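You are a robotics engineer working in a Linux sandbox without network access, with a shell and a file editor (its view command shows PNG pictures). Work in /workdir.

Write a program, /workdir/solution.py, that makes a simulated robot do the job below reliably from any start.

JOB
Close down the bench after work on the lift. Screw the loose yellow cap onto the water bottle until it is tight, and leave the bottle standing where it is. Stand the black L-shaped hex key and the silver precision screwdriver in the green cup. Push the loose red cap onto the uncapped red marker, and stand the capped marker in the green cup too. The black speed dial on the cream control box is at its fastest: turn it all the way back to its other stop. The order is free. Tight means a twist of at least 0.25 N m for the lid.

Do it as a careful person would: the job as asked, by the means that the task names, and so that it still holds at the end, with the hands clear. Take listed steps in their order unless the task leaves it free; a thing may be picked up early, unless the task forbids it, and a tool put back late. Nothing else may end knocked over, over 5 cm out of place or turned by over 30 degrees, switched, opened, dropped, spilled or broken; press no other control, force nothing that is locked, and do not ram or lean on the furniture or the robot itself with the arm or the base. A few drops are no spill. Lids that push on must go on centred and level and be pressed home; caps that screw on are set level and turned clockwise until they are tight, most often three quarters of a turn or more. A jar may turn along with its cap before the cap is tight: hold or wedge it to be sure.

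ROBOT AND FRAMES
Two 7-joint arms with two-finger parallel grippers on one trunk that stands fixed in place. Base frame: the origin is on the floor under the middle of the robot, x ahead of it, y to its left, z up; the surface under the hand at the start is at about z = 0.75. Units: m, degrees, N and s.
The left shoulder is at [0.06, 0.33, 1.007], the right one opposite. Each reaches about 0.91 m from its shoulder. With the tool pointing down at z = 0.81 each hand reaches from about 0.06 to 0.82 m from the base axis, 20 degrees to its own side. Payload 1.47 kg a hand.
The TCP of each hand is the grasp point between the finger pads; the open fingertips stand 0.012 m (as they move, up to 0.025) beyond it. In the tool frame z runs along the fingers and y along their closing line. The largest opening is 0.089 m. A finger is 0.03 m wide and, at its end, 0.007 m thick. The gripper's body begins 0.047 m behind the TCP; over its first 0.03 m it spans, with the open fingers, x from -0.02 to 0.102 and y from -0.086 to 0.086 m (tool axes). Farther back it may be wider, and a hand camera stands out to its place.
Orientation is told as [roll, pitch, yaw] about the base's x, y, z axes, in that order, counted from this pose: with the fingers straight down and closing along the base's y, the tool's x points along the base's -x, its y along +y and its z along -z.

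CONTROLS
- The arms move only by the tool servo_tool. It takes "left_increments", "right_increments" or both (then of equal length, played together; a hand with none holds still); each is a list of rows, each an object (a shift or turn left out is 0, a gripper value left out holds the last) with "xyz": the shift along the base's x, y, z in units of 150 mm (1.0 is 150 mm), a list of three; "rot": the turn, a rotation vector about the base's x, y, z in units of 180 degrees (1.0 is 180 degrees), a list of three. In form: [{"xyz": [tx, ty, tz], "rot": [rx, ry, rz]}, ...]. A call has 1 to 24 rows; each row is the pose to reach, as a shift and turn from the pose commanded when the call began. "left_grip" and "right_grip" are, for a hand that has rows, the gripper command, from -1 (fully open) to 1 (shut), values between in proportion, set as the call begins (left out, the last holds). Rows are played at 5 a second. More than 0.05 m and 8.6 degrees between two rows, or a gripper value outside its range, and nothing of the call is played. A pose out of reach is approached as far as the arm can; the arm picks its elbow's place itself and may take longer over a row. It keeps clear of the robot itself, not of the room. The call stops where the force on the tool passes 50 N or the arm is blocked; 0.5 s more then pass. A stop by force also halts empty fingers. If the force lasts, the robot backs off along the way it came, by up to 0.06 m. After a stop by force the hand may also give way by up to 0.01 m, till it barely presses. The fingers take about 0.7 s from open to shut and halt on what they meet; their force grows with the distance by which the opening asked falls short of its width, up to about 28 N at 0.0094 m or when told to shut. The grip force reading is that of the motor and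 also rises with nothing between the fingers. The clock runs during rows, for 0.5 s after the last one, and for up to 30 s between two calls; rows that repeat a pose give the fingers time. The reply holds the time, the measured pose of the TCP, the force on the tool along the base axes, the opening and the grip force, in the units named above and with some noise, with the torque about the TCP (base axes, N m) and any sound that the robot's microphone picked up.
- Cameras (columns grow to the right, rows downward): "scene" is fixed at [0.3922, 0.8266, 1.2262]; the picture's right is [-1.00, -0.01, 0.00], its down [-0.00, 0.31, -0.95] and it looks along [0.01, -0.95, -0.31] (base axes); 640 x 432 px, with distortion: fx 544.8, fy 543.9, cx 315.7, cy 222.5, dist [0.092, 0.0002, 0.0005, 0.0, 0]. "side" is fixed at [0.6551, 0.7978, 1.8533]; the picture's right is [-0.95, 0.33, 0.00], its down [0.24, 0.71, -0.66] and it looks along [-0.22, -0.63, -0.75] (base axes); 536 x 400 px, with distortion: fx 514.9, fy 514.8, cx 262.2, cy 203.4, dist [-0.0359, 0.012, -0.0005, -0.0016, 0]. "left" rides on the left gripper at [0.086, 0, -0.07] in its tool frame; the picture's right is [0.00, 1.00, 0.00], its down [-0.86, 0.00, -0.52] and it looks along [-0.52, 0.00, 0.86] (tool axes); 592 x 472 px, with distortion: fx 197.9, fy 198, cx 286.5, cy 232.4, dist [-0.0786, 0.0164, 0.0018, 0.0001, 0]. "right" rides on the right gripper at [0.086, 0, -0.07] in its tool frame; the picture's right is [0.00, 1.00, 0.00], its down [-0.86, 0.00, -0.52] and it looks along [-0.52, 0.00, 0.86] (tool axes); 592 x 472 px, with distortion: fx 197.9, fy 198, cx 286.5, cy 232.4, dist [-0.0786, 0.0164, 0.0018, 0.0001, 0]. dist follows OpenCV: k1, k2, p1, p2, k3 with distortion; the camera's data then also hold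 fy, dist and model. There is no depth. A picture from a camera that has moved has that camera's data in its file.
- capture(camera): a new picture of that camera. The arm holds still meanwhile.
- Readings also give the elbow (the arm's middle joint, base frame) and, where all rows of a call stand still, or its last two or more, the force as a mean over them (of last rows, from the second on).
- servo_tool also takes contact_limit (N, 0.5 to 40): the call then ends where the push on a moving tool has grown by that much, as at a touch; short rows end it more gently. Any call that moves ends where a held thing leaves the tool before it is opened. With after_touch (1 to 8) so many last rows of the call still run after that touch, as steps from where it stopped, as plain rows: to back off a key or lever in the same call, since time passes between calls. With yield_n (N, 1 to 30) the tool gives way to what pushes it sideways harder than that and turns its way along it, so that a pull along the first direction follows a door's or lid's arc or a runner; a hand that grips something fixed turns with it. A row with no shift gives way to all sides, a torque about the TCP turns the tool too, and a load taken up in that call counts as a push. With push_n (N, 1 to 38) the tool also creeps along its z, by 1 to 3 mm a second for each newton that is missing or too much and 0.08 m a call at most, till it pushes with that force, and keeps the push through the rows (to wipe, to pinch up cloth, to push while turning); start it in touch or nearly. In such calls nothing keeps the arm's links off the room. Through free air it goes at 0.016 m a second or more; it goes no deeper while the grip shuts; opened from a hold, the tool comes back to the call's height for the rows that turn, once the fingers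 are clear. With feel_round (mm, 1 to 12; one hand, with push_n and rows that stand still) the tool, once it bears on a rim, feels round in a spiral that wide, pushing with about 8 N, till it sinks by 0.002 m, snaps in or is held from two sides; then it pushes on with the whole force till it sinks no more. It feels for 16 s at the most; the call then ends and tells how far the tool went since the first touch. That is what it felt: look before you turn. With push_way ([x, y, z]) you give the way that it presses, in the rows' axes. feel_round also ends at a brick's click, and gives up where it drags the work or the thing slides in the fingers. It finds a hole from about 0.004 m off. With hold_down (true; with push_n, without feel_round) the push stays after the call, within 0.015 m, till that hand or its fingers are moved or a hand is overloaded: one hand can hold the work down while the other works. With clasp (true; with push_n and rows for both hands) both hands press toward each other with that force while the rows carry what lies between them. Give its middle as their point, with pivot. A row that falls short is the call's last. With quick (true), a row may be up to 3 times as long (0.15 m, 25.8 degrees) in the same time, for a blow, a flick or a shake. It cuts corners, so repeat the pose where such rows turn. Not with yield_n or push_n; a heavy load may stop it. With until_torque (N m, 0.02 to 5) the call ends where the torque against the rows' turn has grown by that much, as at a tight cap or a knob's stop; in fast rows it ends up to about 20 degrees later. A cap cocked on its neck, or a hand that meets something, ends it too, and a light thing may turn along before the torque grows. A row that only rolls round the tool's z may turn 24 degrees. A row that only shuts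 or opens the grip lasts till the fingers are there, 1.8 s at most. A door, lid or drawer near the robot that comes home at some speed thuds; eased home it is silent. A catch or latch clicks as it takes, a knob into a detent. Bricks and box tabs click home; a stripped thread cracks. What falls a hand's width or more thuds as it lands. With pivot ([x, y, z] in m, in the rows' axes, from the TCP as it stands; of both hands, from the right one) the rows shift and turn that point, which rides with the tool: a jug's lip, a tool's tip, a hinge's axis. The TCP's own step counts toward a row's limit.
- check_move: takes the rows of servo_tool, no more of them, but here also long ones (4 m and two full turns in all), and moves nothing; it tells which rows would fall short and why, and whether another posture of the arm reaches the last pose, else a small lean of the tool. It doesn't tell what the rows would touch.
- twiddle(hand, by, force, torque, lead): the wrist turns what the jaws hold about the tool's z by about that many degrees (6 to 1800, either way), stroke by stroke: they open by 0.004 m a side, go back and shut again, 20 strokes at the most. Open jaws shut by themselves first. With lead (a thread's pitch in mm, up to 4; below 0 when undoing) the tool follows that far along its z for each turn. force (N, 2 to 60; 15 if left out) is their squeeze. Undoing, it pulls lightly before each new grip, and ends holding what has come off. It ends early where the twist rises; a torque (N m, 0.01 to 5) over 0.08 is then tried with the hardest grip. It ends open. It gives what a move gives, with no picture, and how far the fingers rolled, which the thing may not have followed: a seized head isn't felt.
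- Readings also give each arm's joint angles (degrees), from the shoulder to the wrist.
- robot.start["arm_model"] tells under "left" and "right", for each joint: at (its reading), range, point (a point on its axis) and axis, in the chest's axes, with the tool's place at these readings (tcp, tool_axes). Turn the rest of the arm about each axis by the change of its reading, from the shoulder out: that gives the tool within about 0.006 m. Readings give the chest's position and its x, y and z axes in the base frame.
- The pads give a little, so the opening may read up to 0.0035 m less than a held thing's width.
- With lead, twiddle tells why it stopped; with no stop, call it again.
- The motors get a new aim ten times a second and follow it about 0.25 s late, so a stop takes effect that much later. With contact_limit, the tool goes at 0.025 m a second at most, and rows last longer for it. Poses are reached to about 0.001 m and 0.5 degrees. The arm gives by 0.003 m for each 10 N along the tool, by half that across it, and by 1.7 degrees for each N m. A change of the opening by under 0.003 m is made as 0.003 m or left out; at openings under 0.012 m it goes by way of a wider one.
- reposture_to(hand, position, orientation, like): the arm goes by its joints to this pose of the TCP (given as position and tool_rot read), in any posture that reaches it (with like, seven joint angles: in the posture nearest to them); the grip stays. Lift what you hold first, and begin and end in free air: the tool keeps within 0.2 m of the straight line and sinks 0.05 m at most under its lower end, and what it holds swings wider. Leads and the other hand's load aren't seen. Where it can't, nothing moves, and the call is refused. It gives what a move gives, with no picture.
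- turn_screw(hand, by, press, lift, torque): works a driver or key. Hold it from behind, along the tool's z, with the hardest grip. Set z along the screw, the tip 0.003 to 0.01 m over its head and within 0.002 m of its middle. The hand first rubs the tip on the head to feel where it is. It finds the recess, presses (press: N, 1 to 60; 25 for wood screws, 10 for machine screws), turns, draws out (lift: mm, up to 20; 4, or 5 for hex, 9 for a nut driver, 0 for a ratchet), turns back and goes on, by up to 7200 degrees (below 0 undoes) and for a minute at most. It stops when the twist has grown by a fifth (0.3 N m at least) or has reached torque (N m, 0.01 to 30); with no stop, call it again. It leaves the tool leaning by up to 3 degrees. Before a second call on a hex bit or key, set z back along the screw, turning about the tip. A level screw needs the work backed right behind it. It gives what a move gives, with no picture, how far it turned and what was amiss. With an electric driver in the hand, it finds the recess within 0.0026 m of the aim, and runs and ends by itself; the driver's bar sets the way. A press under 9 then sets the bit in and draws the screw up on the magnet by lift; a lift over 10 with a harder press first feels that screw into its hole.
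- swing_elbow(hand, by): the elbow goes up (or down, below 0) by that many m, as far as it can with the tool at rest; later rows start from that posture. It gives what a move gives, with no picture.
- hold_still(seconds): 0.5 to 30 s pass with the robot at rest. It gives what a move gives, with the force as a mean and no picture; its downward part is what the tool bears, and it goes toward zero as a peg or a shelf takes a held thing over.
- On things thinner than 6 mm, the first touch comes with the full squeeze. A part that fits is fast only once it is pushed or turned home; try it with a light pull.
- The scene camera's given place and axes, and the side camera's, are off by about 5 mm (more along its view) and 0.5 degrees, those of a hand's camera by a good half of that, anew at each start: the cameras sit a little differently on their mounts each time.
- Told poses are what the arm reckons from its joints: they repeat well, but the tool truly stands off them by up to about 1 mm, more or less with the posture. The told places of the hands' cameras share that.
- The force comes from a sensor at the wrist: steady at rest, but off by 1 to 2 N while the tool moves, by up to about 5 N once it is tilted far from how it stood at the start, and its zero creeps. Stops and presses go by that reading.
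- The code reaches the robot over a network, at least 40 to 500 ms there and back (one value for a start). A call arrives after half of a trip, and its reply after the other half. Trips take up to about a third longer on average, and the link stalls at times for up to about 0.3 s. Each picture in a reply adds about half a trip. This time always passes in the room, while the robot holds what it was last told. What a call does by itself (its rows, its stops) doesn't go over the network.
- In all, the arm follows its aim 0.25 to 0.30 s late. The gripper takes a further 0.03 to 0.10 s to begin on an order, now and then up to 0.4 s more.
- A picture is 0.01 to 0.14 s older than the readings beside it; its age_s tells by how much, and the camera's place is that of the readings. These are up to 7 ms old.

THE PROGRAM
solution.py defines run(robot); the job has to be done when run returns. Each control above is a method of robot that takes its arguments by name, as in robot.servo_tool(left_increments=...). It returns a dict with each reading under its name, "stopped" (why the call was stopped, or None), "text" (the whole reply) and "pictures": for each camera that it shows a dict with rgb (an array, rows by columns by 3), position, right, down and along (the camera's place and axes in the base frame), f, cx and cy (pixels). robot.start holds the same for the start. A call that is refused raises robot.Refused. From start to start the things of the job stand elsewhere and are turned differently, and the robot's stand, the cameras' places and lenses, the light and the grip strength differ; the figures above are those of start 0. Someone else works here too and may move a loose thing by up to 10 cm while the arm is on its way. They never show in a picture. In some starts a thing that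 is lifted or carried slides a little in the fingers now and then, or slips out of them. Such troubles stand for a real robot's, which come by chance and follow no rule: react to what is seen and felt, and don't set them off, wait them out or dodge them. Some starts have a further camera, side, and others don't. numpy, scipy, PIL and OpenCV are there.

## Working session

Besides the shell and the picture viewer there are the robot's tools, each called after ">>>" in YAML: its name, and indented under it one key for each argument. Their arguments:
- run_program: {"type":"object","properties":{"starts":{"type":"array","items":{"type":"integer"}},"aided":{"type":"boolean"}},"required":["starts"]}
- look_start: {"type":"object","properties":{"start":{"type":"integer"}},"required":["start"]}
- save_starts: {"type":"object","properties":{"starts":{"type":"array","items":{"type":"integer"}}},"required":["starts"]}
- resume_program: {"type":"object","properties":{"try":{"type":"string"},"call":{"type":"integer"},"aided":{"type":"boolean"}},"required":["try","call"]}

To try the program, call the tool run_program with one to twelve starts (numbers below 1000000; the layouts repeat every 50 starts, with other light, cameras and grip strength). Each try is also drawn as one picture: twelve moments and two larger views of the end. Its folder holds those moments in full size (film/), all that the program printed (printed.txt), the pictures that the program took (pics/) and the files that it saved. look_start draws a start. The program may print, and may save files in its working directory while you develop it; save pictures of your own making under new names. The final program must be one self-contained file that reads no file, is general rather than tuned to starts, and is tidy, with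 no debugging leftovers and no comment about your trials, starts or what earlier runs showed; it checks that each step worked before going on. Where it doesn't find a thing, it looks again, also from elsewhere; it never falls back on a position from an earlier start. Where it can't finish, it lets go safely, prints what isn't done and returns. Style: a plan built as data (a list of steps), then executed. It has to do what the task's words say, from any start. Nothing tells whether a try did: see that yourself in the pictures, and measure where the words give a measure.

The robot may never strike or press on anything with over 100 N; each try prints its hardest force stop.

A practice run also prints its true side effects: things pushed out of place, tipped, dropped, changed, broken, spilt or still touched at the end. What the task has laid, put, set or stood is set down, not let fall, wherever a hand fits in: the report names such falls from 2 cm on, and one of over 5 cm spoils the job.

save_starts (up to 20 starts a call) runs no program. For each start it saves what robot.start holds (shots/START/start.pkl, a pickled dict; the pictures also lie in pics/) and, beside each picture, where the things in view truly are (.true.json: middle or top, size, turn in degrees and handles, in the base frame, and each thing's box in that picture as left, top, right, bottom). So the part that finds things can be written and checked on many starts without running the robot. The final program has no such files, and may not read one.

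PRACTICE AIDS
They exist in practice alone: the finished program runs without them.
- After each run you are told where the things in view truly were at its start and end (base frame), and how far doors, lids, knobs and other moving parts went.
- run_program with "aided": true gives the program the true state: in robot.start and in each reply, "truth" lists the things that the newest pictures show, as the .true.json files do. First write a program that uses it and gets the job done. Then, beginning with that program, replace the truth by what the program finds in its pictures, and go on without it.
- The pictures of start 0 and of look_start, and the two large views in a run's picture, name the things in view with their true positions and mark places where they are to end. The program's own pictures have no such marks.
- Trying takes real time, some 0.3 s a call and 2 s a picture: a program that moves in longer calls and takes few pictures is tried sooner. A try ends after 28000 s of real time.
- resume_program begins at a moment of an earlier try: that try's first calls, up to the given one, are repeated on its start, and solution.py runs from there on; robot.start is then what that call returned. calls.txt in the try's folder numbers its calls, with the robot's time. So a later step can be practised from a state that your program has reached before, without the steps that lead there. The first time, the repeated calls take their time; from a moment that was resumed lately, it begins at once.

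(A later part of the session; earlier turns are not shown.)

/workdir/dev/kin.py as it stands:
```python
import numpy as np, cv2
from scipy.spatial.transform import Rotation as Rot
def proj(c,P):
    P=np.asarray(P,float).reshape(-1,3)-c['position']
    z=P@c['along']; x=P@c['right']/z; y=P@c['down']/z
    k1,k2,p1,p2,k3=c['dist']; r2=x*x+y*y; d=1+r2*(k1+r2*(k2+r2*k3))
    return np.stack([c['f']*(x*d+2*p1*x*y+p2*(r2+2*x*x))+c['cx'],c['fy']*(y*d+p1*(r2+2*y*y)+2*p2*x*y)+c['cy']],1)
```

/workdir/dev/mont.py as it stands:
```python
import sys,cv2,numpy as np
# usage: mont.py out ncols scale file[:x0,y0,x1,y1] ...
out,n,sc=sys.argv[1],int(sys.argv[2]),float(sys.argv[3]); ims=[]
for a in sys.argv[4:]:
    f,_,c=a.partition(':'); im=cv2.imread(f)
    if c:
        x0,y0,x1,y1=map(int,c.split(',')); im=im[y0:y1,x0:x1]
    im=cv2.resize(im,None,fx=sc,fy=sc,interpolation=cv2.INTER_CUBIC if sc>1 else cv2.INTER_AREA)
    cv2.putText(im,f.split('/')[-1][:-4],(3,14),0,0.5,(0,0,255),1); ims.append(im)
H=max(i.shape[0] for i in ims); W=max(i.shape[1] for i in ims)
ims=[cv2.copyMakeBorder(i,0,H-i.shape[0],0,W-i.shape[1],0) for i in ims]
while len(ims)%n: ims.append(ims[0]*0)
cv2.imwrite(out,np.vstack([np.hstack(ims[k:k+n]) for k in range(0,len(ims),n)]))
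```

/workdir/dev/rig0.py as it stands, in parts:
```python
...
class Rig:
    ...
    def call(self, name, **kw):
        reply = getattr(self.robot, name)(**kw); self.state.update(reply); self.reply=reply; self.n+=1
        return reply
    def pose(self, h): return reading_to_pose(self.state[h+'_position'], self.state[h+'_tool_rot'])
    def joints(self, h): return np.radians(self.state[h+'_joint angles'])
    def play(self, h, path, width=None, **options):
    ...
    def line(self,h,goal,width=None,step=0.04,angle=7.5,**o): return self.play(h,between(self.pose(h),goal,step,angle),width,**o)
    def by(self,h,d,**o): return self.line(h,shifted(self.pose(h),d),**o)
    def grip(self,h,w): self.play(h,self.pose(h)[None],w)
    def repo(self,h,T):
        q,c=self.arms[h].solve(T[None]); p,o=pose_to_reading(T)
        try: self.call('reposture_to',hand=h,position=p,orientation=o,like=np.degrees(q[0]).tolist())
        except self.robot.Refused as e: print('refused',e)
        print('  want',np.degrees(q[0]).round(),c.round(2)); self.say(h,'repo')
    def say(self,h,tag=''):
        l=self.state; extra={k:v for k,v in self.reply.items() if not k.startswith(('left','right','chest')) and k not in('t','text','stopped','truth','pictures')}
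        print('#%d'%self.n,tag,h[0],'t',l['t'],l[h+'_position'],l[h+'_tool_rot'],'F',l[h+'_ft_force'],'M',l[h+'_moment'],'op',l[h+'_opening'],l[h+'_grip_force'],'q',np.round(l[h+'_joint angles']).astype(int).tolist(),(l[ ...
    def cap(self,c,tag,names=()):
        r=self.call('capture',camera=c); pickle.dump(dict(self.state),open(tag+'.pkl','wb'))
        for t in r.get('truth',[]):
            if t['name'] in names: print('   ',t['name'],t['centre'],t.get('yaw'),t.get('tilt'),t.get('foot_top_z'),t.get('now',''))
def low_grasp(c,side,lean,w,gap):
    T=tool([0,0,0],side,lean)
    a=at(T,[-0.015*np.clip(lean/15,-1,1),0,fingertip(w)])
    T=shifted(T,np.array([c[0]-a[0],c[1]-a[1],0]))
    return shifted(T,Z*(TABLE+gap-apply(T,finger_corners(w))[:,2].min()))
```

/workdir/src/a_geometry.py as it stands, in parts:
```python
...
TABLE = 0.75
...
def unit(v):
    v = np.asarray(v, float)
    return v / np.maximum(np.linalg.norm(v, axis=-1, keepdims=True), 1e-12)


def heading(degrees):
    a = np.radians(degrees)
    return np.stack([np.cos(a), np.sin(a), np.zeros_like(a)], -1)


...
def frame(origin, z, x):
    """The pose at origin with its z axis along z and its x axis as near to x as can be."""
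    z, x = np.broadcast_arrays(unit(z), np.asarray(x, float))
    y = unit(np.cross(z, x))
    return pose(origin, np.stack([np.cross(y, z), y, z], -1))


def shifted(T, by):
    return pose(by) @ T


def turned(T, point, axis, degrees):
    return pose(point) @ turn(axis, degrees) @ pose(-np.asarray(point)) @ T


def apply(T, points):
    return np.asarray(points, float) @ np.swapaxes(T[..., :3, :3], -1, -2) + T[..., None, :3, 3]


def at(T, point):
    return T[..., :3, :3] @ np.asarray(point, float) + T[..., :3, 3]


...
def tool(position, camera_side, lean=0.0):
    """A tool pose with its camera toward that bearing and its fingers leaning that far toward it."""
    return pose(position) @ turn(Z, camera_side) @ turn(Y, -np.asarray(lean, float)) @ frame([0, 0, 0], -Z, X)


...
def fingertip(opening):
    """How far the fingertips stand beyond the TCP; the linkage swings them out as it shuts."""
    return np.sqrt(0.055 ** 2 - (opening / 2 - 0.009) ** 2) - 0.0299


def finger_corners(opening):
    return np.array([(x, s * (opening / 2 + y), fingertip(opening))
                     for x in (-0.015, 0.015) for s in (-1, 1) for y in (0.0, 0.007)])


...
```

View /workdir/dev/m.png

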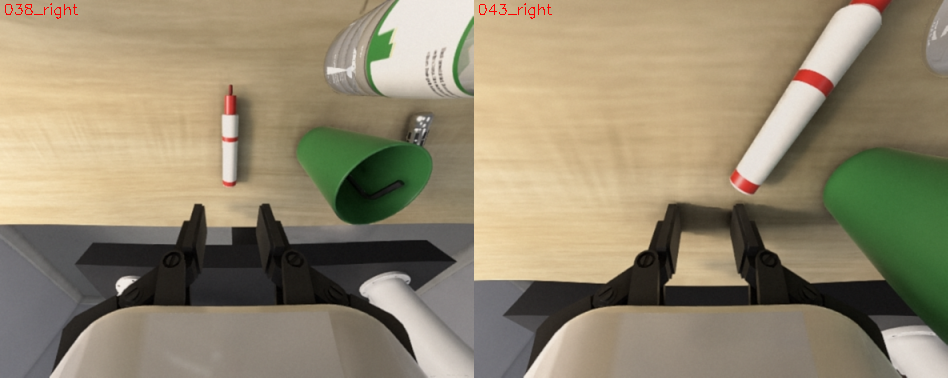

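```bash
cd /workdir; cat src/a_geometry.py dev/rig0.py - > solution.py <<'E'
def run(robot):
    r=Rig(robot); L,R='left','right'
    hc=np.linalg.inv(tool([0.371,0.2616,0.7971],90))@frame([0.37,0.261,0.75],Z,X)
    r.by(R,0.1*Z,width=0.04)
    u=heading(-26); c=np.array([0.495,0.051,0.759])-0.059*u
    M=frame(c,u,Z); G=low_grasp(c+0.016*u,-26,35,0.018,0.002)
    G=turned(G,c,u,-10); G=shifted(G,Z*(TABLE+0.002-apply(G,finger_corners(0.03))[:,2].min()))
    r.line(R,shifted(tool([0.36,0.1,0.9],0),0*Z)); 
    r.repo(R,tool([0.4,-0.3,1.1],0))
    r.line(L,tool([0.40,0.38,1.1],90))
    # screwdriver first
    u2=heading(-161); c2=np.array([0.409,-0.152,0.759])-0.083*u2
    r.repo(R,tool([0.5,-0.2,1.1],-90)); r.line(R,tool([0.46,-0.22,0.85],-90)); r.cap(R,'s0',['precision screwdriver']); r.by(R,0.25*Z)
    r.repo(R,tool([0.40,0.05,1.1],-26,0))
    G=low_grasp(c+0.016*u,-26,0,0.018,0.002); G=turned(G,c,u,-12); G=shifted(G,Z*(TABLE+0.002-apply(G,finger_corners(0.03))[:,2].min()))
    G=turned(G,c+0.016*u,G[:3,1],0)
    print(G.round(3))
    r.line(R,shifted(G,0.1*Z),width=0.03); r.line(R,G,contact_limit=3); r.say(R,'at'); r.cap(R,'m00',['permanent marker','plastic cup','water bottle']); r.grip(R,0); r.say(R,'mgrip'); hm=np.linalg.inv(r.pose(R))@M
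    hm[1,3]=0; print(hm.round(4))
    r.by(R,0.27*Z)
    m=unit([0,1,1]); Mw=frame(np.array([0.40,0.08,1.02]),m,[0,-1,1])
    r.line(R,Mw@np.linalg.inv(hm)); r.say(R,'present'); r.cap(R,'m1',['permanent marker'])
    TL=frame(at(Mw,[0,0,0.125])+m*hc[2,3],-m,X)
    r.line(L,shifted(TL,0.06*m)); r.line(L,TL); r.say(L,'aligned'); print(TL[:3,3]); r.cap(R,'m2',['permanent marker','marker cap']); r.cap(L,'m3')
    for k in range(3):
        r.by(L,-0.05*m if k==0 else -0.008*m,contact_limit=[3,12,12,8][k],step=0.003); r.say(L,'push')
        print('depth',(TL[:3,3]-r.pose(L)[:3,3])@m)
    r.cap(R,'m5',['permanent marker','marker cap'])
    r.grip(R,0.04); r.say(L); r.by(R,-0.06*r.pose(R)[:3,2]); r.cap(R,'m6',['permanent marker','marker cap'])
E
```

```text
(no output)
```

>>> resume_program:
  try: "006_start0"
  call: 35
  aided: true

```text
start 0: the program ran to its end; ended at 87 s after 27 calls; force stops 0; side effects: marker/cap is still touched; picture: runs/007_start0/film.png
truly, at the start (base frame, m): water bottle middle [0.534, -0.026, 0.856], turned 8.0 degrees; hex key middle [0.342, 0.097, 0.752], turned 86.0 degrees; plastic cup middle [0.439, -0.018, 0.8], turned 14.0 degrees; permanent marker middle [0.449, 0.1, 0.759], turned -90.0 degrees; precision screwdriver middle [0.409, -0.152, 0.759], turned -161.0 degrees; speed dial middle [0.742, 0.097, 0.804], turned to 70.0 degrees (shut 0.0, open 70.0); marker cap middle [0.37, 0.261, 0.773], turned -90.0 degrees; usb stick middle [0.614, -0.017, 0.754], turned -20.0 degrees; lid middle [0.65, -0.1, 0.756], turned -90.0 degrees
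truly, at the end (base frame, m): water bottle middle [0.534, -0.026, 0.856], turned 8.0 degrees; hex key middle [0.448, -0.019, 0.8], turned -140.0 degrees; plastic cup middle [0.439, -0.015, 0.8], turned 14.0 degrees; permanent marker middle [0.356, 0.044, 0.759], turned 133.0 degrees; precision screwdriver middle [0.409, -0.152, 0.759], turned -161.0 degrees; speed dial middle [0.742, 0.097, 0.804], turned to 70.0 degrees (shut 0.0, open 70.0); marker cap middle [0.4, 0.16, 1.101], turned -180.0 degrees; usb stick middle [0.614, -0.017, 0.754], turned -20.0 degrees; short test block middle [0.65, 0.3, 0.787], turned -93.0 degrees; lid middle [0.65, -0.1, 0.756], turned -90.0 degrees
truly, parts that move: speed dial turns from 0 (shut) to 70 (open) degrees: 70 at the start, 70 to 70 on the way, 70 at the end; power switch turns from 0 (shut) to 20 (open) degrees: 20 at the start, 20 to 20 on the way, 20 at the end; probe button slides from 0 (shut) to 3 (open) mm: -0 at the start, -0 to -0 on the way, -0 at the end; down button slides from 0 (shut) to 3 (open) mm: -0 at the start, -0 to -0 on the way, -0 at the end; cycle button slides from 0 (shut) to 3 (open) mm: -0 at the start, -0 to -0 on the way, -0 at the end; up button slides from 0 (shut) to 3 (open) mm: -0 at the start, -0 to -0 on the way, -0 at the end; caps key slides from 0 (shut) to 2 (open) mm: -0 at the start, -0 to -0 on the way, -0 at the end; tab key slides from 0 (shut) to 2 (open) mm: -0 at the start, -0 to -0 on the way, -0 at the end
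]]
#11 at r t 67.4 [0.4576, 0.0733, 0.7815] [12.1, 0.0, 153.6] F [-0.4, -0.2, 0.2] M [0.04, -0.06, 0.01] op 0.0304 0.0 q [47, 40, 0, 90, -4, 62, 75]  
    water bottle [0.534, -0.026, 0.856] 8.0 0 [0.75, 0.963] 
    plastic cup [0.439, -0.015, 0.8] 14.0 0 [0.75, 0.85] 
    permanent marker [0.495, 0.051, 0.759] -116.0 90 [0.747, 0.772] 
#13 mgrip r t 68.6 [0.4576, 0.0745, 0.7818] [12.1, 0.0, 154.2] F [-0.3, -0.7, 0.9] M [0.09, -0.05, 0.02] op 0.0181 27.7 q [47, 40, 0, 90, -4, 62, 75]  
[[ 0.000e+00 -3.500e-03  1.000e+00 -1.510e-02]
 [ 2.096e-01  9.778e-01  3.400e-03  0.000e+00]
 [-9.778e-01  2.096e-01  7.000e-04  2.330e-02]
 [ 0.000e+00  0.000e+00  0.000e+00  1.000e+00]]
#15 present r t 74.7 [0.3959, 0.0739, 1.0462] [12.0, 45.3, -90.3] F [0.3, -0.4, -0.1] M [-0.01, 0.04, 0.04] op 0.0181 27.4 q [72, -15, -23, 136, 40, 19, -70]  
    permanent marker [0.4, 0.122, 1.062] 26.0 44 [1.012, 1.113] 
#18 aligned l t 79.5 [0.3991, 0.2023, 1.142] [45.3, 0.3, -179.8] F [-0.3, 0.3, 0.2] M [0.01, -0.06, 0.03] op 0.0177 28.0 q [40, -35, -34, 126, 27, 76, 5]  
[0.4        0.20169308 1.14169308]
    permanent marker [0.4, 0.122, 1.062] 26.0 45 [1.012, 1.113] 
    marker cap [0.399, 0.184, 1.125] -180.0 45 [1.102, 1.148] 
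#21 push l t 82.2 [0.4, 0.1892, 1.1286] [45.2, 0.2, -179.9] F [0.1, 0.7, 0.2] M [-0.02, -0.04, 0.02] op 0.0177 28.2 q [40, -34, -33, 129, 28, 74, 4] stopped in row 9 (left hand): the force on the tool changed by as much as was asked; the commanded pose now lies on the row's line, as far along as th {'stopped in row 9 (left hand)': "the force on the tool changed by as much as was asked; the commanded pose now lies on the row's line, as far along as the tool got"}
depth 0.018092143057569978
#22 push l t 83.5 [0.4007, 0.1866, 1.1254] [45.2, 0.5, -179.6] F [0.7, 5.6, 3.1] M [0.03, -0.08, 0.07] op 0.0177 28.2 q [40, -34, -32, 129, 28, 72, 4]  
depth 0.022193362388452032
#23 push l t 84.8 [0.4021, 0.1836, 1.1227] [45.2, 0.7, -179.3] F [0.3, 10.7, 6.3] M [0.14, -0.1, 0.1] op 0.0177 28.2 q [40, -34, -32, 130, 28, 71, 4]  
depth 0.02622387104121528
    permanent marker [0.403, 0.116, 1.055] 25.0 45 [1.004, 1.105] 
    marker cap [0.402, 0.166, 1.106] -179.0 45 [1.083, 1.129] 
#25  l t 86.0 [0.3998, 0.1777, 1.1176] [45.2, 0.2, -179.9] F [0.1, 0.3, -0.5] M [-0.07, -0.02, 0.0] op 0.0177 28.0 q [40, -34, -32, 131, 29, 71, 4]  {'heard': 'thud'}
    permanent marker [0.356, 0.044, 0.759] 133.0 90 [0.75, 0.769] 
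    marker cap [0.4, 0.16, 1.101] -180.0 45 [1.078, 1.124]
```

```bash
cd /workdir; D=runs/007_start0; F=($(ls $D/pics/*.png | grep -v 000_ | tail -6)); echo ${F[@]}; python3 dev/mont.py dev/m.png 4 1.6 ${F[0]}:150,0,430,330 ${F[2]}:150,0,430,330 ${F[3]}:150,30,430,360 ${F[4]}:150,0,430,330
```

```text
runs/007_start0/pics/060_right.png runs/007_start0/pics/066_right.png runs/007_start0/pics/069_right.png runs/007_start0/pics/070_left.png runs/007_start0/pics/075_right.png runs/007_start0/pics/079_right.png
```

View /workdir/dev/m.png

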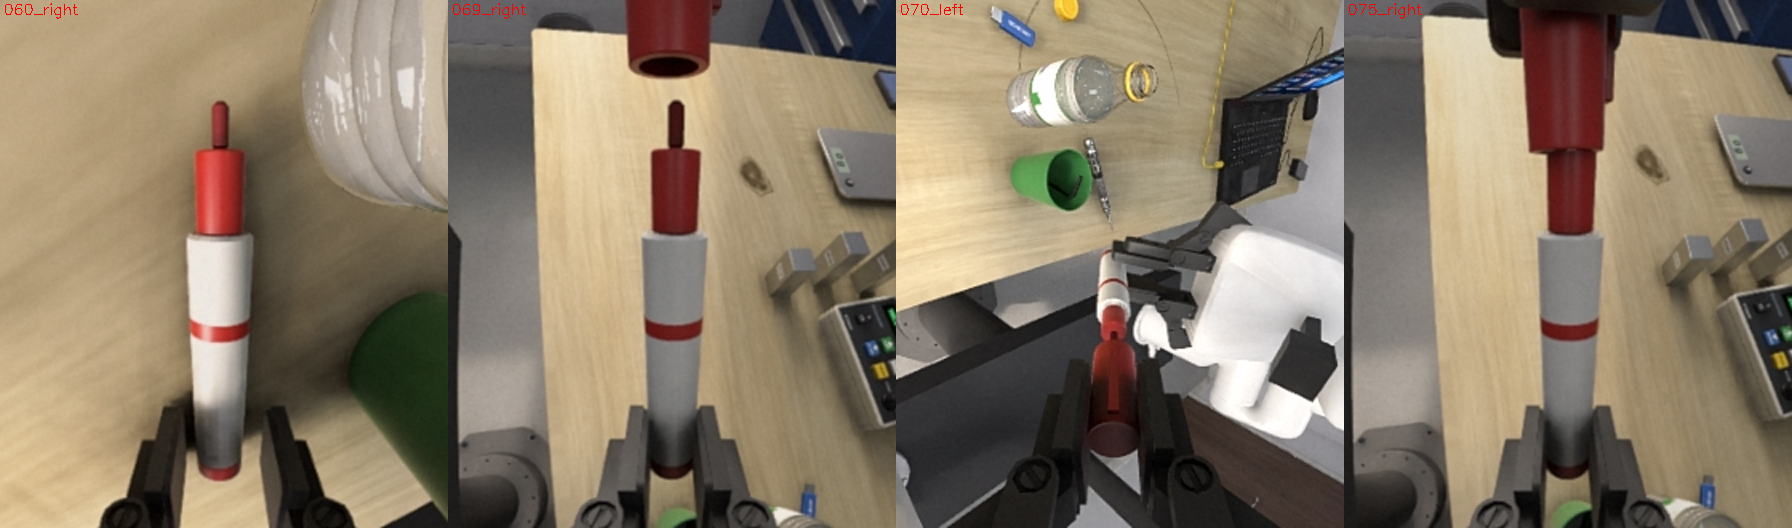

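```bash
cd /workdir; cat > dev/rect.py <<'E'
exec(open('src/a_geometry.py').read())
import pickle,sys
sys.path.insert(0,'dev')
from kin import proj
def rect(c,T,s0,s1,w,res=0.00015,grid=0.005):
    """view of the plane through the axis of T that faces the camera"""
    u=T[:3,2]; o=T[:3,3]; n=unit(np.cross(u,c['position']-o))
    s,a=np.meshgrid(np.arange(s0,s1,res),np.arange(-w,w,res))
    uv=proj(c,o+s[...,None]*u+a[...,None]*n).reshape(s.shape+(2,)).astype(np.float32)
    im=cv2.remap(c['rgb'][...,::-1].copy(),uv[...,0],uv[...,1],cv2.INTER_CUBIC)
    for g in np.arange(np.ceil(s0/grid)*grid,s1,grid):
        for h in np.arange(-np.floor(w/grid)*grid,w,grid):
            cv2.circle(im,(int((g-s0)/res),int((h+w)/res)),2 if abs(round(g/0.01)-g/0.01)<1e-3 and abs(h)<1e-6 else 1,(255,200,0),-1)
        if abs(round(g/0.01)-g/0.01)<1e-3: cv2.putText(im,'%d'%round(g*1000),(int((g-s0)/res)-8,12),0,0.4,(255,0,0))
    return im
def load(f): return pickle.load(open(f,'rb'))
def stack(ims,f='dev/m.png'):
    W=max(i.shape[1] for i in ims); cv2.imwrite(f,np.vstack([cv2.copyMakeBorder(i,0,2,0,W-i.shape[1],0) for i in ims]))
E
cat > dev/t2.py <<'E'
exec(open('dev/rect.py').read())
s=load('runs/007_start0/m2.pkl'); c=s['pictures']['right']
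m=unit([0,1,1]); Mw=frame(np.array([0.40,0.08,1.02]),m,[0,-1,1])
ims=[rect(c,Mw,-0.005,0.17,0.016)]
s=load('runs/007_start0/s0.pkl'); c=s['pictures']['right']; u2=heading(-161)
ims.append(rect(c,frame(np.array([0.409,-0.152,0.759])-0.083*u2,u2,Z),-0.005,0.17,0.016))
s=load('runs/005_start0/k2.pkl'); c=s['pictures']['left']
ims.append(rect(c,frame([0.534,-0.026,0.75],Z,X),0.1,0.225,0.036,res=0.0002))
s=load('runs/005_start0/k1.pkl'); c=s['pictures']['left']
s=load('shots/0/start.pkl'); c=s['pictures']['scene']
ims.append(np.hstack([rect(c,frame([0.534,-0.026,0.75],Z,X),-0.01,0.225,0.045,res=0.0003,grid=0.01),rect(c,frame([0.439,-0.018,0.75],Z,X),-0.01,0.115,0.045,res=0.0003,grid=0.01)]))
stack(ims)
E
python3 dev/t2.py; grep -n capture runs/007_start0/calls.txt | tail -5
cat src/a_geometry.py dev/rig0.py - > solution.py <<'E'
def run(robot):
    r=Rig(robot); L,R='left','right'
    r.call('hold_still',seconds=0.5)
    m=unit([0,1,1]); TL=r.pose(L)
    def dep(t): r.say(L,t); print('  depth %.4f'%((TL[:3,3]-r.pose(L)[:3,3])@m), 'x %.4f'%(r.pose(L)[0,3]-TL[0,3]), 'rightshift',(r.pose(R)[:3,3]-TR[:3,3]).round(4))
    TR=r.pose(R)
    r.by(L,-0.03*m,contact_limit=3,step=0.003); dep('touch')
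    r.play(L,r.pose(L)[None],push_n=22,feel_round=4); dep('feel'); print(r.reply['text'][-420:])
    r.cap(R,'m5',['permanent marker','marker cap'])
    r.play(L,np.repeat(r.pose(L)[None],10,0),push_n=30); dep('push30')
    r.cap(R,'m6',['permanent marker','marker cap'])
    r.by(L,0.02*m,contact_limit=3,step=0.003); dep('pull')
    r.by(L,0.02*m,contact_limit=20,step=0.003); dep('pull')
    r.by(L,0.02*m,contact_limit=20,step=0.003); dep('pull')
    r.cap(R,'m7',['permanent marker','marker cap'])
E
```

```text
51:51 74.9 s capture
54:54 79.6 s capture
55:55 79.8 s capture
59:59 84.9 s capture
62:62 87.2 s capture
```

View /workdir/dev/m.png

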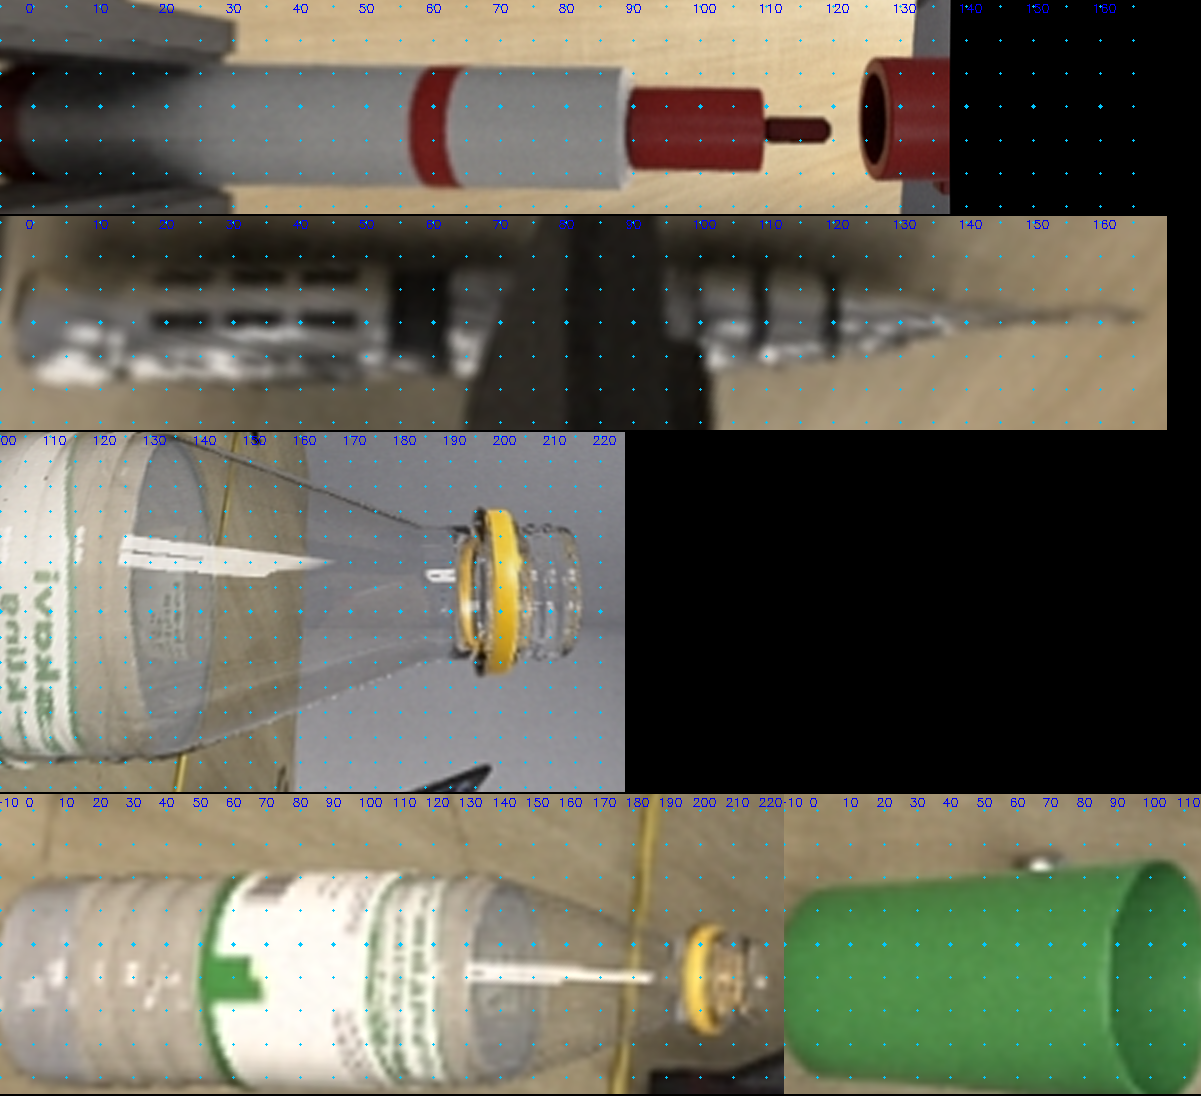

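>>> resume_program:
  try: "007_start0"
  call: 55
  aided: true

```text
start 0: the program ran to its end; ended at 98 s after 10 calls; force stops 0; side effects: marker is still touched; marker/cap is still touched; picture: runs/008_start0/film.png
truly, at the start (base frame, m): water bottle middle [0.534, -0.026, 0.856], turned 8.0 degrees; hex key middle [0.342, 0.097, 0.752], turned 86.0 degrees; plastic cup middle [0.439, -0.018, 0.8], turned 14.0 degrees; permanent marker middle [0.449, 0.1, 0.759], turned -90.0 degrees; precision screwdriver middle [0.409, -0.152, 0.759], turned -161.0 degrees; speed dial middle [0.742, 0.097, 0.804], turned to 70.0 degrees (shut 0.0, open 70.0); marker cap middle [0.37, 0.261, 0.773], turned -90.0 degrees; usb stick middle [0.614, -0.017, 0.754], turned -20.0 degrees; lid middle [0.65, -0.1, 0.756], turned -90.0 degrees
truly, at the end (base frame, m): water bottle middle [0.534, -0.026, 0.856], turned 8.0 degrees; hex key middle [0.448, -0.019, 0.8], turned -140.0 degrees; plastic cup middle [0.439, -0.015, 0.8], turned 14.0 degrees; permanent marker middle [0.403, 0.113, 1.051], turned 26.0 degrees; precision screwdriver middle [0.409, -0.152, 0.759], turned -161.0 degrees; speed dial middle [0.742, 0.097, 0.804], turned to 70.0 degrees (shut 0.0, open 70.0); marker cap middle [0.405, 0.168, 1.105], turned -180.0 degrees; usb stick middle [0.614, -0.017, 0.754], turned -20.0 degrees; lid middle [0.65, -0.1, 0.756], turned -90.0 degrees; probe button middle [0.741, 0.14, 0.798], slid to -0.0 (shut 0.0, open 0.003); short test block middle [0.65, 0.3, 0.787], turned -93.0 degrees; down button middle [0.738, 0.173, 0.798], slid to -0.0 (shut 0.0, open 0.003); power switch middle [0.742, 0.218, 0.798], turned to 20.0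 degrees (shut 0.0, open 20.0); cycle button middle [0.77, 0.143, 0.798], slid to -0.0 (shut 0.0, open 0.003)
truly, parts that move: speed dial turns from 0 (shut) to 70 (open) degrees: 70 at the start, 70 to 70 on the way, 70 at the end; probe button slides from 0 (shut) to 3 (open) mm: -0 at the start, -0 to -0 on the way, -0 at the end; down button slides from 0 (shut) to 3 (open) mm: -0 at the start, -0 to -0 on the way, -0 at the end; power switch turns from 0 (shut) to 20 (open) degrees: 20 at the start, 20 to 20 on the way, 20 at the end; cycle button slides from 0 (shut) to 3 (open) mm: -0 at the start, -0 to -0 on the way, -0 at the end; up button slides from 0 (shut) to 3 (open) mm: -0 at the start, -0 to -0 on the way, -0 at the end; caps key slides from 0 (shut) to 2 (open) mm: -0 at the start, -0 to -0 on the way, -0 at the end; tab key slides from 0 (shut) to 2 (open) mm: -0 at the start, -0 to -0 on the way, -0 at the end
the row's line, as far along as th {'stopped in row 9 (left hand)': "the force on the tool changed by as much as was asked; the commanded pose now lies on the row's line, as far along as the tool got"}
  depth 0.0177 x 0.0009 rightshift [ 0.0003 -0.0014 -0.0013]
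#3 feel l t 88.8 [0.4046, 0.1685, 1.1049] [45.2, 0.4, -179.6] F [0.6, 0.4, 0.5] M [-0.07, -0.04, 0.03] op 0.0177 27.9 q [40, -33, -31, 132, 30, 68, 3] stopped in row 1 (left hand): it sank and bears again, or is held from two sides; the commanded pose is now the measured one {'the left tool went since the first touch': [0.0042, -0.0188, -0.0219], 'heard': 'snap', 'stopped in row 1 (left hand)': 'it sank and bears again, or is held from two sides; the commanded pose is now the measured one'}
  depth 0.0493 x 0.0053 rightshift [ 0.0025 -0.0084 -0.0105]
 [0.0689, -0.366, 1.3018]
left joints allow a turn about the tool's z of: [250.0, -180.0]
the left tool went since the first touch: [0.0042, -0.0188, -0.0219]
chest position: [-0.0, -0.0002, 1.0069]
chest axes: [[1.0, -0.0001, -0.0001], [0.0001, 1.0, 0.0001], [0.0001, -0.0001, 1.0]]
heard: snap
stopped in row 1 (left hand): it sank and bears again, or is held from two sides; the commanded pose is now the measured one
    permanent marker [0.403, 0.113, 1.051] 25.0 45 [1.001, 1.101] 
    marker cap [0.404, 0.151, 1.088] 179.0 45 [1.066, 1.111] 
#5 push30 l t 91.7 [0.409, 0.1548, 1.0895] [45.1, 0.8, -178.9] F [-1.0, 20.9, 15.5] M [0.25, 0.08, -0.08] op 0.0177 27.7 q [41, -32, -30, 134, 31, 64, 2]  
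  depth 0.0699 x 0.0097 rightshift [ 0.0049 -0.0201 -0.0257]
    permanent marker [0.406, 0.1, 1.036] 25.0 45 [0.985, 1.087] 
    marker cap [0.409, 0.137, 1.073] 179.0 45 [1.051, 1.096] 
#7 pull l t 94.0 [0.4063, 0.1613, 1.0976] [44.9, 0.8, -179.1] F [-0.4, 8.2, 7.1] M [0.2, -0.12, 0.14] op 0.0177 27.8 q [40, -33, -30, 133, 30, 66, 3]  
  depth 0.0595 x 0.0070 rightshift [ 0.003  -0.0129 -0.0186]
#8 pull l t 96.1 [0.4038, 0.1691, 1.106] [45.1, 0.6, -179.6] F [0.4, -4.3, -0.6] M [-0.04, -0.17, 0.1] op 0.0177 27.8 q [40, -33, -30, 132, 30, 69, 3]  
  depth 0.0481 x 0.0045 rightshift [ 0.0015 -0.0057 -0.01  ]
#9 pull l t 98.2 [0.4046, 0.1854, 1.1213] [45.1, 0.3, -179.7] F [-0.2, 0.2, 0.0] M [-0.02, -0.04, 0.01] op 0.0177 28.1 q [39, -33, -32, 129, 29, 72, 3]  {'heard': 'pop'}
  depth 0.0257 x 0.0053 rightshift [ 0.0022 -0.0086 -0.0107]
    permanent marker [0.403, 0.113, 1.051] 26.0 45 [1.0, 1.101] 
    marker cap [0.405, 0.168, 1.105] -180.0 45 [1.082, 1.128]
```

```bash
cd /workdir; cat >> dev/rect.py <<'E'
def top(c,x0,x1,y0,y1,z,res=0.0003,grid=0.01,gam=0.6):
    x,y=np.meshgrid(np.arange(x1,x0,-res),np.arange(y1,y0,-res),indexing='ij')
    uv=proj(c,np.stack([x,y,x*0+z],-1)).reshape(x.shape+(2,)).astype(np.float32)
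    im=cv2.remap(c['rgb'][...,::-1].copy(),uv[...,0],uv[...,1],cv2.INTER_CUBIC)
    im=(255*(im/255.)**gam).astype(np.uint8)
    for g in np.arange(np.ceil(x0/grid)*grid,x1,grid):
        cv2.putText(im,'%d'%round(g*1000),(0,int((x1-g)/res)+4),0,0.35,(255,0,0))
        for h in np.arange(np.ceil(y0/grid)*grid,y1,grid):
            cv2.circle(im,(int((y1-h)/res),int((x1-g)/res)),1,(255,200,0),-1)
    for h in np.arange(np.ceil(y0/grid)*grid,y1,grid*2): cv2.putText(im,'%d'%round(h*1000),(int((y1-h)/res)-8,10),0,0.35,(255,0,0))
    return im
E
cat > dev/t2.py <<'E'
exec(open('dev/rect.py').read())
cs=[load('runs/004_start0/dial%d.pkl'%t)['pictures']['left'] for t in(20,40,70)]
print([c['position'] for c in cs])
stack([np.hstack([top(cs[0],0.71,0.85,0.06,0.26,0.796),top(cs[0],0.71,0.85,0.06,0.14,0.812),top(cs[1],0.71,0.85,0.06,0.14,0.812),top(cs[2],0.71,0.85,0.06,0.14,0.812)])])
E
python3 dev/t2.py
cat src/a_geometry.py dev/rig0.py - > solution.py <<'E'
def run(robot):
    r=Rig(robot); L,R='left','right'
    B=np.array([0.534,-0.026,0.75]); lid=np.array([0.65,-0.1,0.75])
    r.line(L,tool([0.4,0.35,1.1],-90))
    G=tool(lid+[0,0,0.003+fingertip(0.032)],-60)
    r.repo(R,shifted(G,0.27*Z)); r.line(R,shifted(G,0.04*Z),width=0.05); r.line(R,G,contact_limit=3); r.cap(R,'l0',['lid']); r.grip(R,0); r.say(R,'lid')
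    r.by(R,0.28*Z); r.line(R,tool([0.5,-0.12,1.06],130)) if False else None
    r.repo(R,tool([0.5,-0.12,1.06],190))
    H=tool(B+[0,0,0.115],-80,75); H=shifted(H,-0.002*H[:3,2])
    P=shifted(H,-0.075*H[:3,2])
    r.repo(L,shifted(P,0.17*Z)); r.line(L,P); r.cap(L,'b0',['water bottle']); r.line(L,H,contact_limit=4); r.say(L,'around'); r.grip(L,0.055); r.say(L,'held'); r.cap(L,'b1',['water bottle'])
    G=tool(B+[0.002,0,0.213+0.003+fingertip(0.032)+0.006],190)
    r.line(R,shifted(G,0.03*Z)); r.line(R,G); r.say(R,'over'); r.cap(L,'b2',['water bottle','lid']); r.cap(R,'b3')
    r.by(R,-0.025*Z,contact_limit=3,step=0.003); r.say(R,'touch'); r.cap(L,'b4',['water bottle','lid'])
    r.play(R,r.pose(R)[None],push_n=8,feel_round=4); r.say(R,'feel'); r.cap(L,'b5',['water bottle','lid'])
    for k in range(4):
        T=r.pose(R); r.play(R,np.array([turned(T,T[:3,3],Z,-a) for a in np.arange(10,81,10)]),push_n=6,until_torque=0.4); r.say(R,'turn'); print('    ',r.state['left_moment'])
        r.cap(L,'b6%d'%k,['water bottle','lid'])
        if r.state['stopped'] or 'torque' in r.state['text']: break
    r.call('twiddle',hand=R,by=360,force=28,torque=0.4,lead=3); r.say(R,'twiddle'); print(r.reply['text'][-300:]); r.cap(L,'b7',['water bottle','lid'])
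    r.by(R,0.08*Z); r.grip(L,0.089); r.line(L,P); r.by(L,0.17*Z); r.line(R,tool([0.4,-0.35,1.1],100))
    D=np.array([0.742,0.097,0.802]); G=tool([0,0,0],-29,30); G=shifted(G,D-at(G,[-0.006,0,fingertip(0.01)])+0.004*Z)
    r.repo(L,shifted(G,0.22*Z)); r.line(L,shifted(G,0.03*Z),width=0.022); r.cap(L,'d0'); r.line(L,G,contact_limit=3); r.say(L,'dial'); r.cap(L,'d1'); r.grip(L,0); r.say(L,'grip')
    T=r.pose(L); r.play(L,np.array([turned(T,D,Z,a) for a in np.arange(4,81,4)]),until_torque=0.3); r.say(L,'turned'); r.cap(L,'d2',['speed dial'])
    r.grip(L,0.02); r.by(L,0.05*Z); r.cap(L,'d3',['speed dial'])
E
```

```text
[array([0.7053, 0.0986, 0.9672]), array([0.6995, 0.1228, 0.9628]), array([0.6355, 0.0981, 0.9389])]
```

View /workdir/dev/m.png

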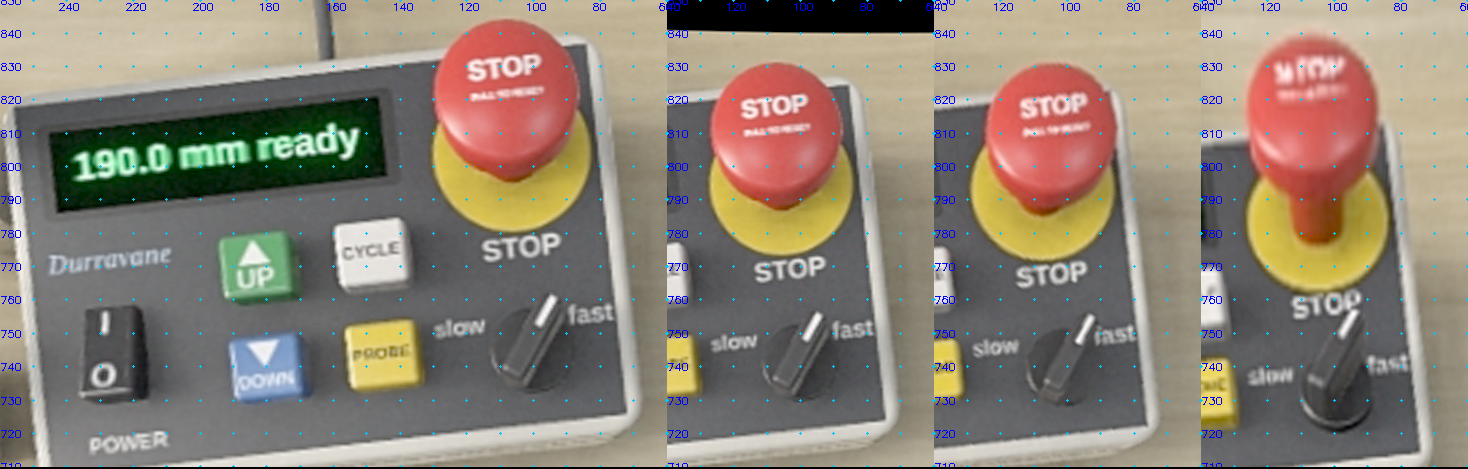

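>>> run_program:
  starts: [0]
  aided: true

```text
start 0: the program ran to its end; ended at 103 s after 48 calls; force stops 0; side effects: none; picture: runs/009_start0/film.png
truly, at the start (base frame, m): water bottle middle [0.534, -0.026, 0.856], turned 8.0 degrees; hex key middle [0.342, 0.097, 0.752], turned 86.0 degrees; plastic cup middle [0.439, -0.018, 0.8], turned 14.0 degrees; permanent marker middle [0.449, 0.1, 0.759], turned -90.0 degrees; precision screwdriver middle [0.409, -0.152, 0.759], turned -161.0 degrees; speed dial middle [0.742, 0.097, 0.804], turned to 70.0 degrees (shut 0.0, open 70.0); marker cap middle [0.37, 0.261, 0.773], turned -90.0 degrees; usb stick middle [0.614, -0.017, 0.754], turned -20.0 degrees; lid middle [0.65, -0.1, 0.756], turned -90.0 degrees
truly, at the end (base frame, m): water bottle middle [0.534, -0.026, 0.856], turned -6.0 degrees; hex key middle [0.342, 0.097, 0.752], turned 86.0 degrees; plastic cup middle [0.439, -0.018, 0.8], turned 14.0 degrees; permanent marker middle [0.449, 0.1, 0.759], turned -90.0 degrees; precision screwdriver middle [0.409, -0.152, 0.759], turned -161.0 degrees; speed dial middle [0.742, 0.095, 0.804], turned to 1.3 degrees (shut 0.0, open 70.0); emergency stop middle [0.8, 0.107, 0.815], slid to 0.0 (shut 0.0, open 0.007); probe button middle [0.736, 0.137, 0.798], slid to -0.0 (shut 0.0, open 0.003); cycle button middle [0.764, 0.143, 0.798], slid to -0.0 (shut 0.0, open 0.003); down button middle [0.729, 0.169, 0.798], slid to -0.0 (shut 0.0, open 0.003); up button middle [0.757, 0.175, 0.798], slid to -0.0 (shut 0.0, open 0.003); jog box middle [0.77, 0.162, 0.773], turned -78.0 degrees; power switch middle [0.729, 0.215, 0.798], turned to 20.0 degrees (shut 0.0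, open 20.0); usb stick middle [0.614, -0.017, 0.754], turned -20.0 degrees; tall test block middle [0.81, 0.3, 0.805], turned -82.0 degrees; middle test block middle [0.73, 0.315, 0.795], turned -88.0 degrees
truly, parts that move: speed dial turns from 0 (shut) to 70 (open) degrees: 70 at the start, 1.3 to 70 on the way, 1.3 at the end; emergency stop slides from 0 (shut) to 7 (open) mm: 0 at the start, 0 to 0 on the way, 0 at the end; probe button slides from 0 (shut) to 3 (open) mm: -0 at the start, -0 to -0 on the way, -0 at the end; cycle button slides from 0 (shut) to 3 (open) mm: -0 at the start, -0 to -0 on the way, -0 at the end; down button slides from 0 (shut) to 3 (open) mm: -0 at the start, -0 to -0 on the way, -0 at the end; up button slides from 0 (shut) to 3 (open) mm: -0 at the start, -0 to -0 on the way, -0 at the end; power switch turns from 0 (shut) to 20 (open) degrees: 20 at the start, 20 to 20 on the way, 20 at the end
[0.955, 0.968] 
#27 turn r t 60.6 [0.534, -0.0261, 0.9804] [-0.6, 0.0, 130.4] F [-3.4, 0.4, 6.0] M [0.01, 0.06, 0.03] op 0.0308 27.8 q [42, 17, -11, 93, 4, 69, 80]  
     [0.1, 0.06, 0.03]
    water bottle [0.534, -0.026, 0.857] 8.0 0 [0.75, 0.963] 
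    lid [0.534, -0.026, 0.96] -76.0 0 [0.954, 0.967] 
#29 turn r t 62.3 [0.5342, -0.0267, 0.9803] [-0.3, -0.2, 101.1] F [-0.8, 0.1, 0.8] M [0.04, 0.03, -0.44] op 0.0312 28.0 q [44, 18, -14, 93, 4, 70, 109] stopped in row 5 (right hand): the torque grew by the amount asked; the commanded pose is now the measured one {'stopped in row 5 (right hand)': 'the torque grew by the amount asked; the commanded pose is now the measured one'}
     [-0.1, -0.02, 0.48]
    water bottle [0.534, -0.026, 0.857] 7.0 0 [0.75, 0.963] 
    lid [0.534, -0.027, 0.96] -104.0 0 [0.954, 0.967] 
#31 twiddle r t 75.2 [0.5341, -0.0264, 0.9803] [-0.3, -0.2, 87.5] F [-0.4, -0.2, 0.0] M [0.02, -0.06, 0.01] op 0.0471 0.0 q [45, 18, -15, 93, 5, 70, 122] the twist at the wrist rose to the torque asked for {'fingers rolled': 6.0, 'strokes': 2}
right_joint angles: [45.0, 17.7, -14.6, 92.8, 4.7, 69.6, 122.0]
right_elbow: [0.1671, -0.242, 1.2712]
chest position: [-0.0001, -0.0001, 1.0069]
chest axes: [[1.0, 0.0, 0.0], [0.0, 1.0, 0.0], [0.0, 0.0, 1.0]]
fingers rolled: 6.0
strokes: 2
stopped: the twist at the wrist rose to the torque asked for
    water bottle [0.534, -0.026, 0.857] -6.0 0 [0.75, 0.963] 
    lid [0.534, -0.026, 0.96] -121.0 0 [0.954, 0.967] 
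  want [ 17.  26.   1.  80.   7.  45. -16.] [0.64]
#38 repo l t 90.1 [0.736, 0.1, 1.0506] [0.1, 30.0, 150.8] F [-0.3, -0.3, 0.0] M [0.03, -0.07, 0.02] op 0.0887 0.0 q [16, 26, 2, 80, 8, 45, -16]  
#41 dial l t 94.1 [0.7358, 0.1005, 0.8313] [-0.6, 30.0, 150.7] F [-0.4, 0.1, 0.0] M [-0.02, -0.06, 0.01] op 0.0217 0.0 q [15, 40, 4, 95, 10, 16, -20]  
#43 grip l t 95.5 [0.736, 0.1007, 0.8316] [-0.6, 30.0, 150.8] F [-0.4, 1.5, 0.1] M [-0.19, -0.25, 0.01] op 0.0068 28.3 q [15, 40, 4, 95, 10, 16, -20]  
#44 turned l t 100.1 [0.7374, 0.0911, 0.8319] [-0.6, 30.4, -135.9] F [2.5, 0.4, 0.6] M [0.14, -0.26, 0.01] op 0.0068 27.7 q [52, 61, -44, 68, 10, 52, 69] stopped in row 20 (left hand): the torque grew by the amount asked; the commanded pose is now the measured one {'heard': 'click', 'stopped in row 20 (left hand)': 'the torque grew by the amount asked; the commanded pose is now the measured one'}
    speed dial [0.742, 0.095, 0.804] None None None 2.9
    speed dial [0.742, 0.095, 0.804] None None None 1.3
```

```bash
cd /workdir; D=$(ls -d runs/* | tail -1); grep -v want $D/printed.txt | cut -c1-300 | head -42;  F=($(ls $D/pics/*.png | grep -v 000_ )); python3 dev/mont.py dev/m.png 4 0.8 ${F[1]} ${F[3]} ${F[4]} ${F[6]} ${F[-5]} ${F[-3]} ${F[-2]} ${F[-1]}
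```

```text
#2 repo r t 8.5 [0.6495, -0.1003, 1.0475] [0.1, 0.0, 120.1] F [-0.2, -0.2, 0.2] M [0.04, -0.04, 0.0] op 0.0887 0.0 q [23, 36, -3, 53, 2, 91, 80]  
    lid [0.65, -0.1, 0.756] -90.0 0 [0.75, 0.763] 
#6 lid r t 13.9 [0.6496, -0.1012, 0.7768] [0.0, 0.0, 119.6] F [-0.4, -0.2, 0.3] M [0.04, -0.05, 0.01] op 0.0312 28.4 q [22, 44, -1, 85, 0, 51, 81]  
#8 repo r t 21.6 [0.5, -0.12, 1.0598] [0.0, -0.2, 9.9] F [-0.4, -0.3, 0.3] M [0.05, -0.06, 0.01] op 0.0312 28.5 q [17, 1, 9, 100, 0, 78, -164]  
#9 repo l t 24.4 [0.5211, 0.0472, 1.0546] [0.0, 74.8, 99.9] F [-0.3, 0.2, -0.2] M [-0.04, -0.04, 0.04] op 0.0887 0.1 q [18, -2, -6, 128, 90, 64, -124]  
    water bottle [0.534, -0.026, 0.856] 8.0 0 [0.75, 0.963] 
#12 around l t 29.9 [0.5331, -0.0248, 0.8646] [0.4, 75.1, 100.3] F [-0.3, 0.5, 0.1] M [-0.01, -0.03, 0.04] op 0.0887 0.0 q [17, 27, 3, 122, 108, 61, -150]  
#13 held l t 31.2 [0.5334, -0.0244, 0.8649] [0.1, 75.2, 100.5] F [1.6, 0.4, 0.6] M [-0.08, -0.07, -0.03] op 0.0616 17.4 q [17, 27, 4, 122, 108, 61, -150]  
    water bottle [0.533, -0.026, 0.857] 8.0 0 [0.75, 0.963] 
#16 over r t 33.5 [0.5355, -0.026, 0.9979] [0.1, 0.0, 9.9] F [-0.1, 0.0, 0.3] M [0.0, -0.02, 0.01] op 0.0312 28.0 q [22, 18, 13, 90, -4, 73, -155]  
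    water bottle [0.533, -0.026, 0.857] 8.0 0 [0.75, 0.963] 
    lid [0.533, -0.026, 0.977] 161.0 0 [0.97, 0.984] 
#19 touch r t 35.9 [0.5351, -0.0264, 0.9832] [0.0, 0.1, 9.9] F [-0.4, -0.2, 0.8] M [-0.03, -0.03, 0.01] op 0.0312 27.9 q [22, 18, 13, 92, -4, 71, -155] stopped in row 7 (right hand): the force on the tool changed by as much as was asked; the commanded pose now lies on the row's line, as far along as
    water bottle [0.533, -0.026, 0.857] 8.0 0 [0.75, 0.963] 
    lid [0.533, -0.026, 0.963] 161.0 0 [0.956, 0.97] 
#21 feel r t 53.3 [0.5351, -0.0266, 0.9831] [0.1, -0.3, 9.4] F [-1.8, -0.2, 7.7] M [-0.09, -0.11, 0.04] op 0.0308 27.5 q [21, 18, 14, 92, -4, 70, -154]  {'the right tool went since the first touch': [-0.0003, -0.0004, -0.0001]}
    water bottle [0.534, -0.026, 0.857] 8.0 0 [0.75, 0.963] 
    lid [0.534, -0.026, 0.963] 162.0 0 [0.956, 0.97] 
#23 turn r t 55.7 [0.5348, -0.0277, 0.9821] [-0.2, -0.1, -69.7] F [-2.2, -0.8, 6.0] M [-0.11, 0.12, 0.03] op 0.0308 27.9 q [28, 18, 6, 92, -2, 71, -77]  
     [0.15, 0.0, 0.01]
    water bottle [0.534, -0.026, 0.857] 8.0 0 [0.75, 0.963] 
    lid [0.534, -0.026, 0.962] 83.0 0 [0.956, 0.969] 
#25 turn r t 58.1 [0.5337, -0.0267, 0.9812] [-0.3, 0.1, -149.6] F [-3.3, -0.9, 5.0] M [0.16, 0.24, 0.04] op 0.0308 27.5 q [34, 17, -2, 92, 1, 70, 2]  
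     [-0.1, 0.03, 0.01]
    water bottle [0.534, -0.026, 0.857] 8.0 0 [0.75, 0.963] 
    lid [0.534, -0.025, 0.961] 4.0 0 [0.955, 0.968] 
#27 turn r t 60.6 [0.534, -0.0261, 0.9804] [-0.6, 0.0, 130.4] F [-3.4, 0.4, 6.0] M [0.01, 0.06, 0.03] op 0.0308 27.8 q [42, 17, -11, 93, 4, 69, 80]  
     [0.1, 0.06, 0.03]
    water bottle [0.534, -0.026, 0.857] 8.0 0 [0.75, 0.963] 
    lid [0.534, -0.026, 0.96] -76.0 0 [0.954, 0.967] 
#29 turn r t 62.3 [0.5342, -0.0267, 0.9803] [-0.3, -0.2, 101.1] F [-0.8, 0.1, 0.8] M [0.04, 0.03, -0.44] op 0.0312 28.0 q [44, 18, -14, 93, 4, 70, 109] stopped in row 5 (right hand): the torque grew by the amount asked; the commanded pose is now the measured one {'stopped in row 5 (right hand)': 'th
     [-0.1, -0.02, 0.48]
    water bottle [0.534, -0.026, 0.857] 7.0 0 [0.75, 0.963] 
    lid [0.534, -0.027, 0.96] -104.0 0 [0.954, 0.967] 
#31 twiddle r t 75.2 [0.5341, -0.0264, 0.9803] [-0.3, -0.2, 87.5] F [-0.4, -0.2, 0.0] M [0.02, -0.06, 0.01] op 0.0471 0.0 q [45, 18, -15, 93, 5, 70, 122] the twist at the wrist rose to the torque asked for {'fingers rolled': 6.0, 'strokes': 2}
right_joint angles: [45.0, 17.7, -14.6, 92.8, 4.7, 69.6, 122.0]
right_elbow: [0.1671, -0.242, 1.2712]
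chest position: [-0.0001, -0.0001, 1.0069]
chest axes: [[1.0, 0.0, 0.0], [0.0, 1.0, 0.0], [0.0, 0.0, 1.0]]
fingers rolled: 6.0
strokes: 2
stopped: the twist at the wrist rose to the torque asked for
```

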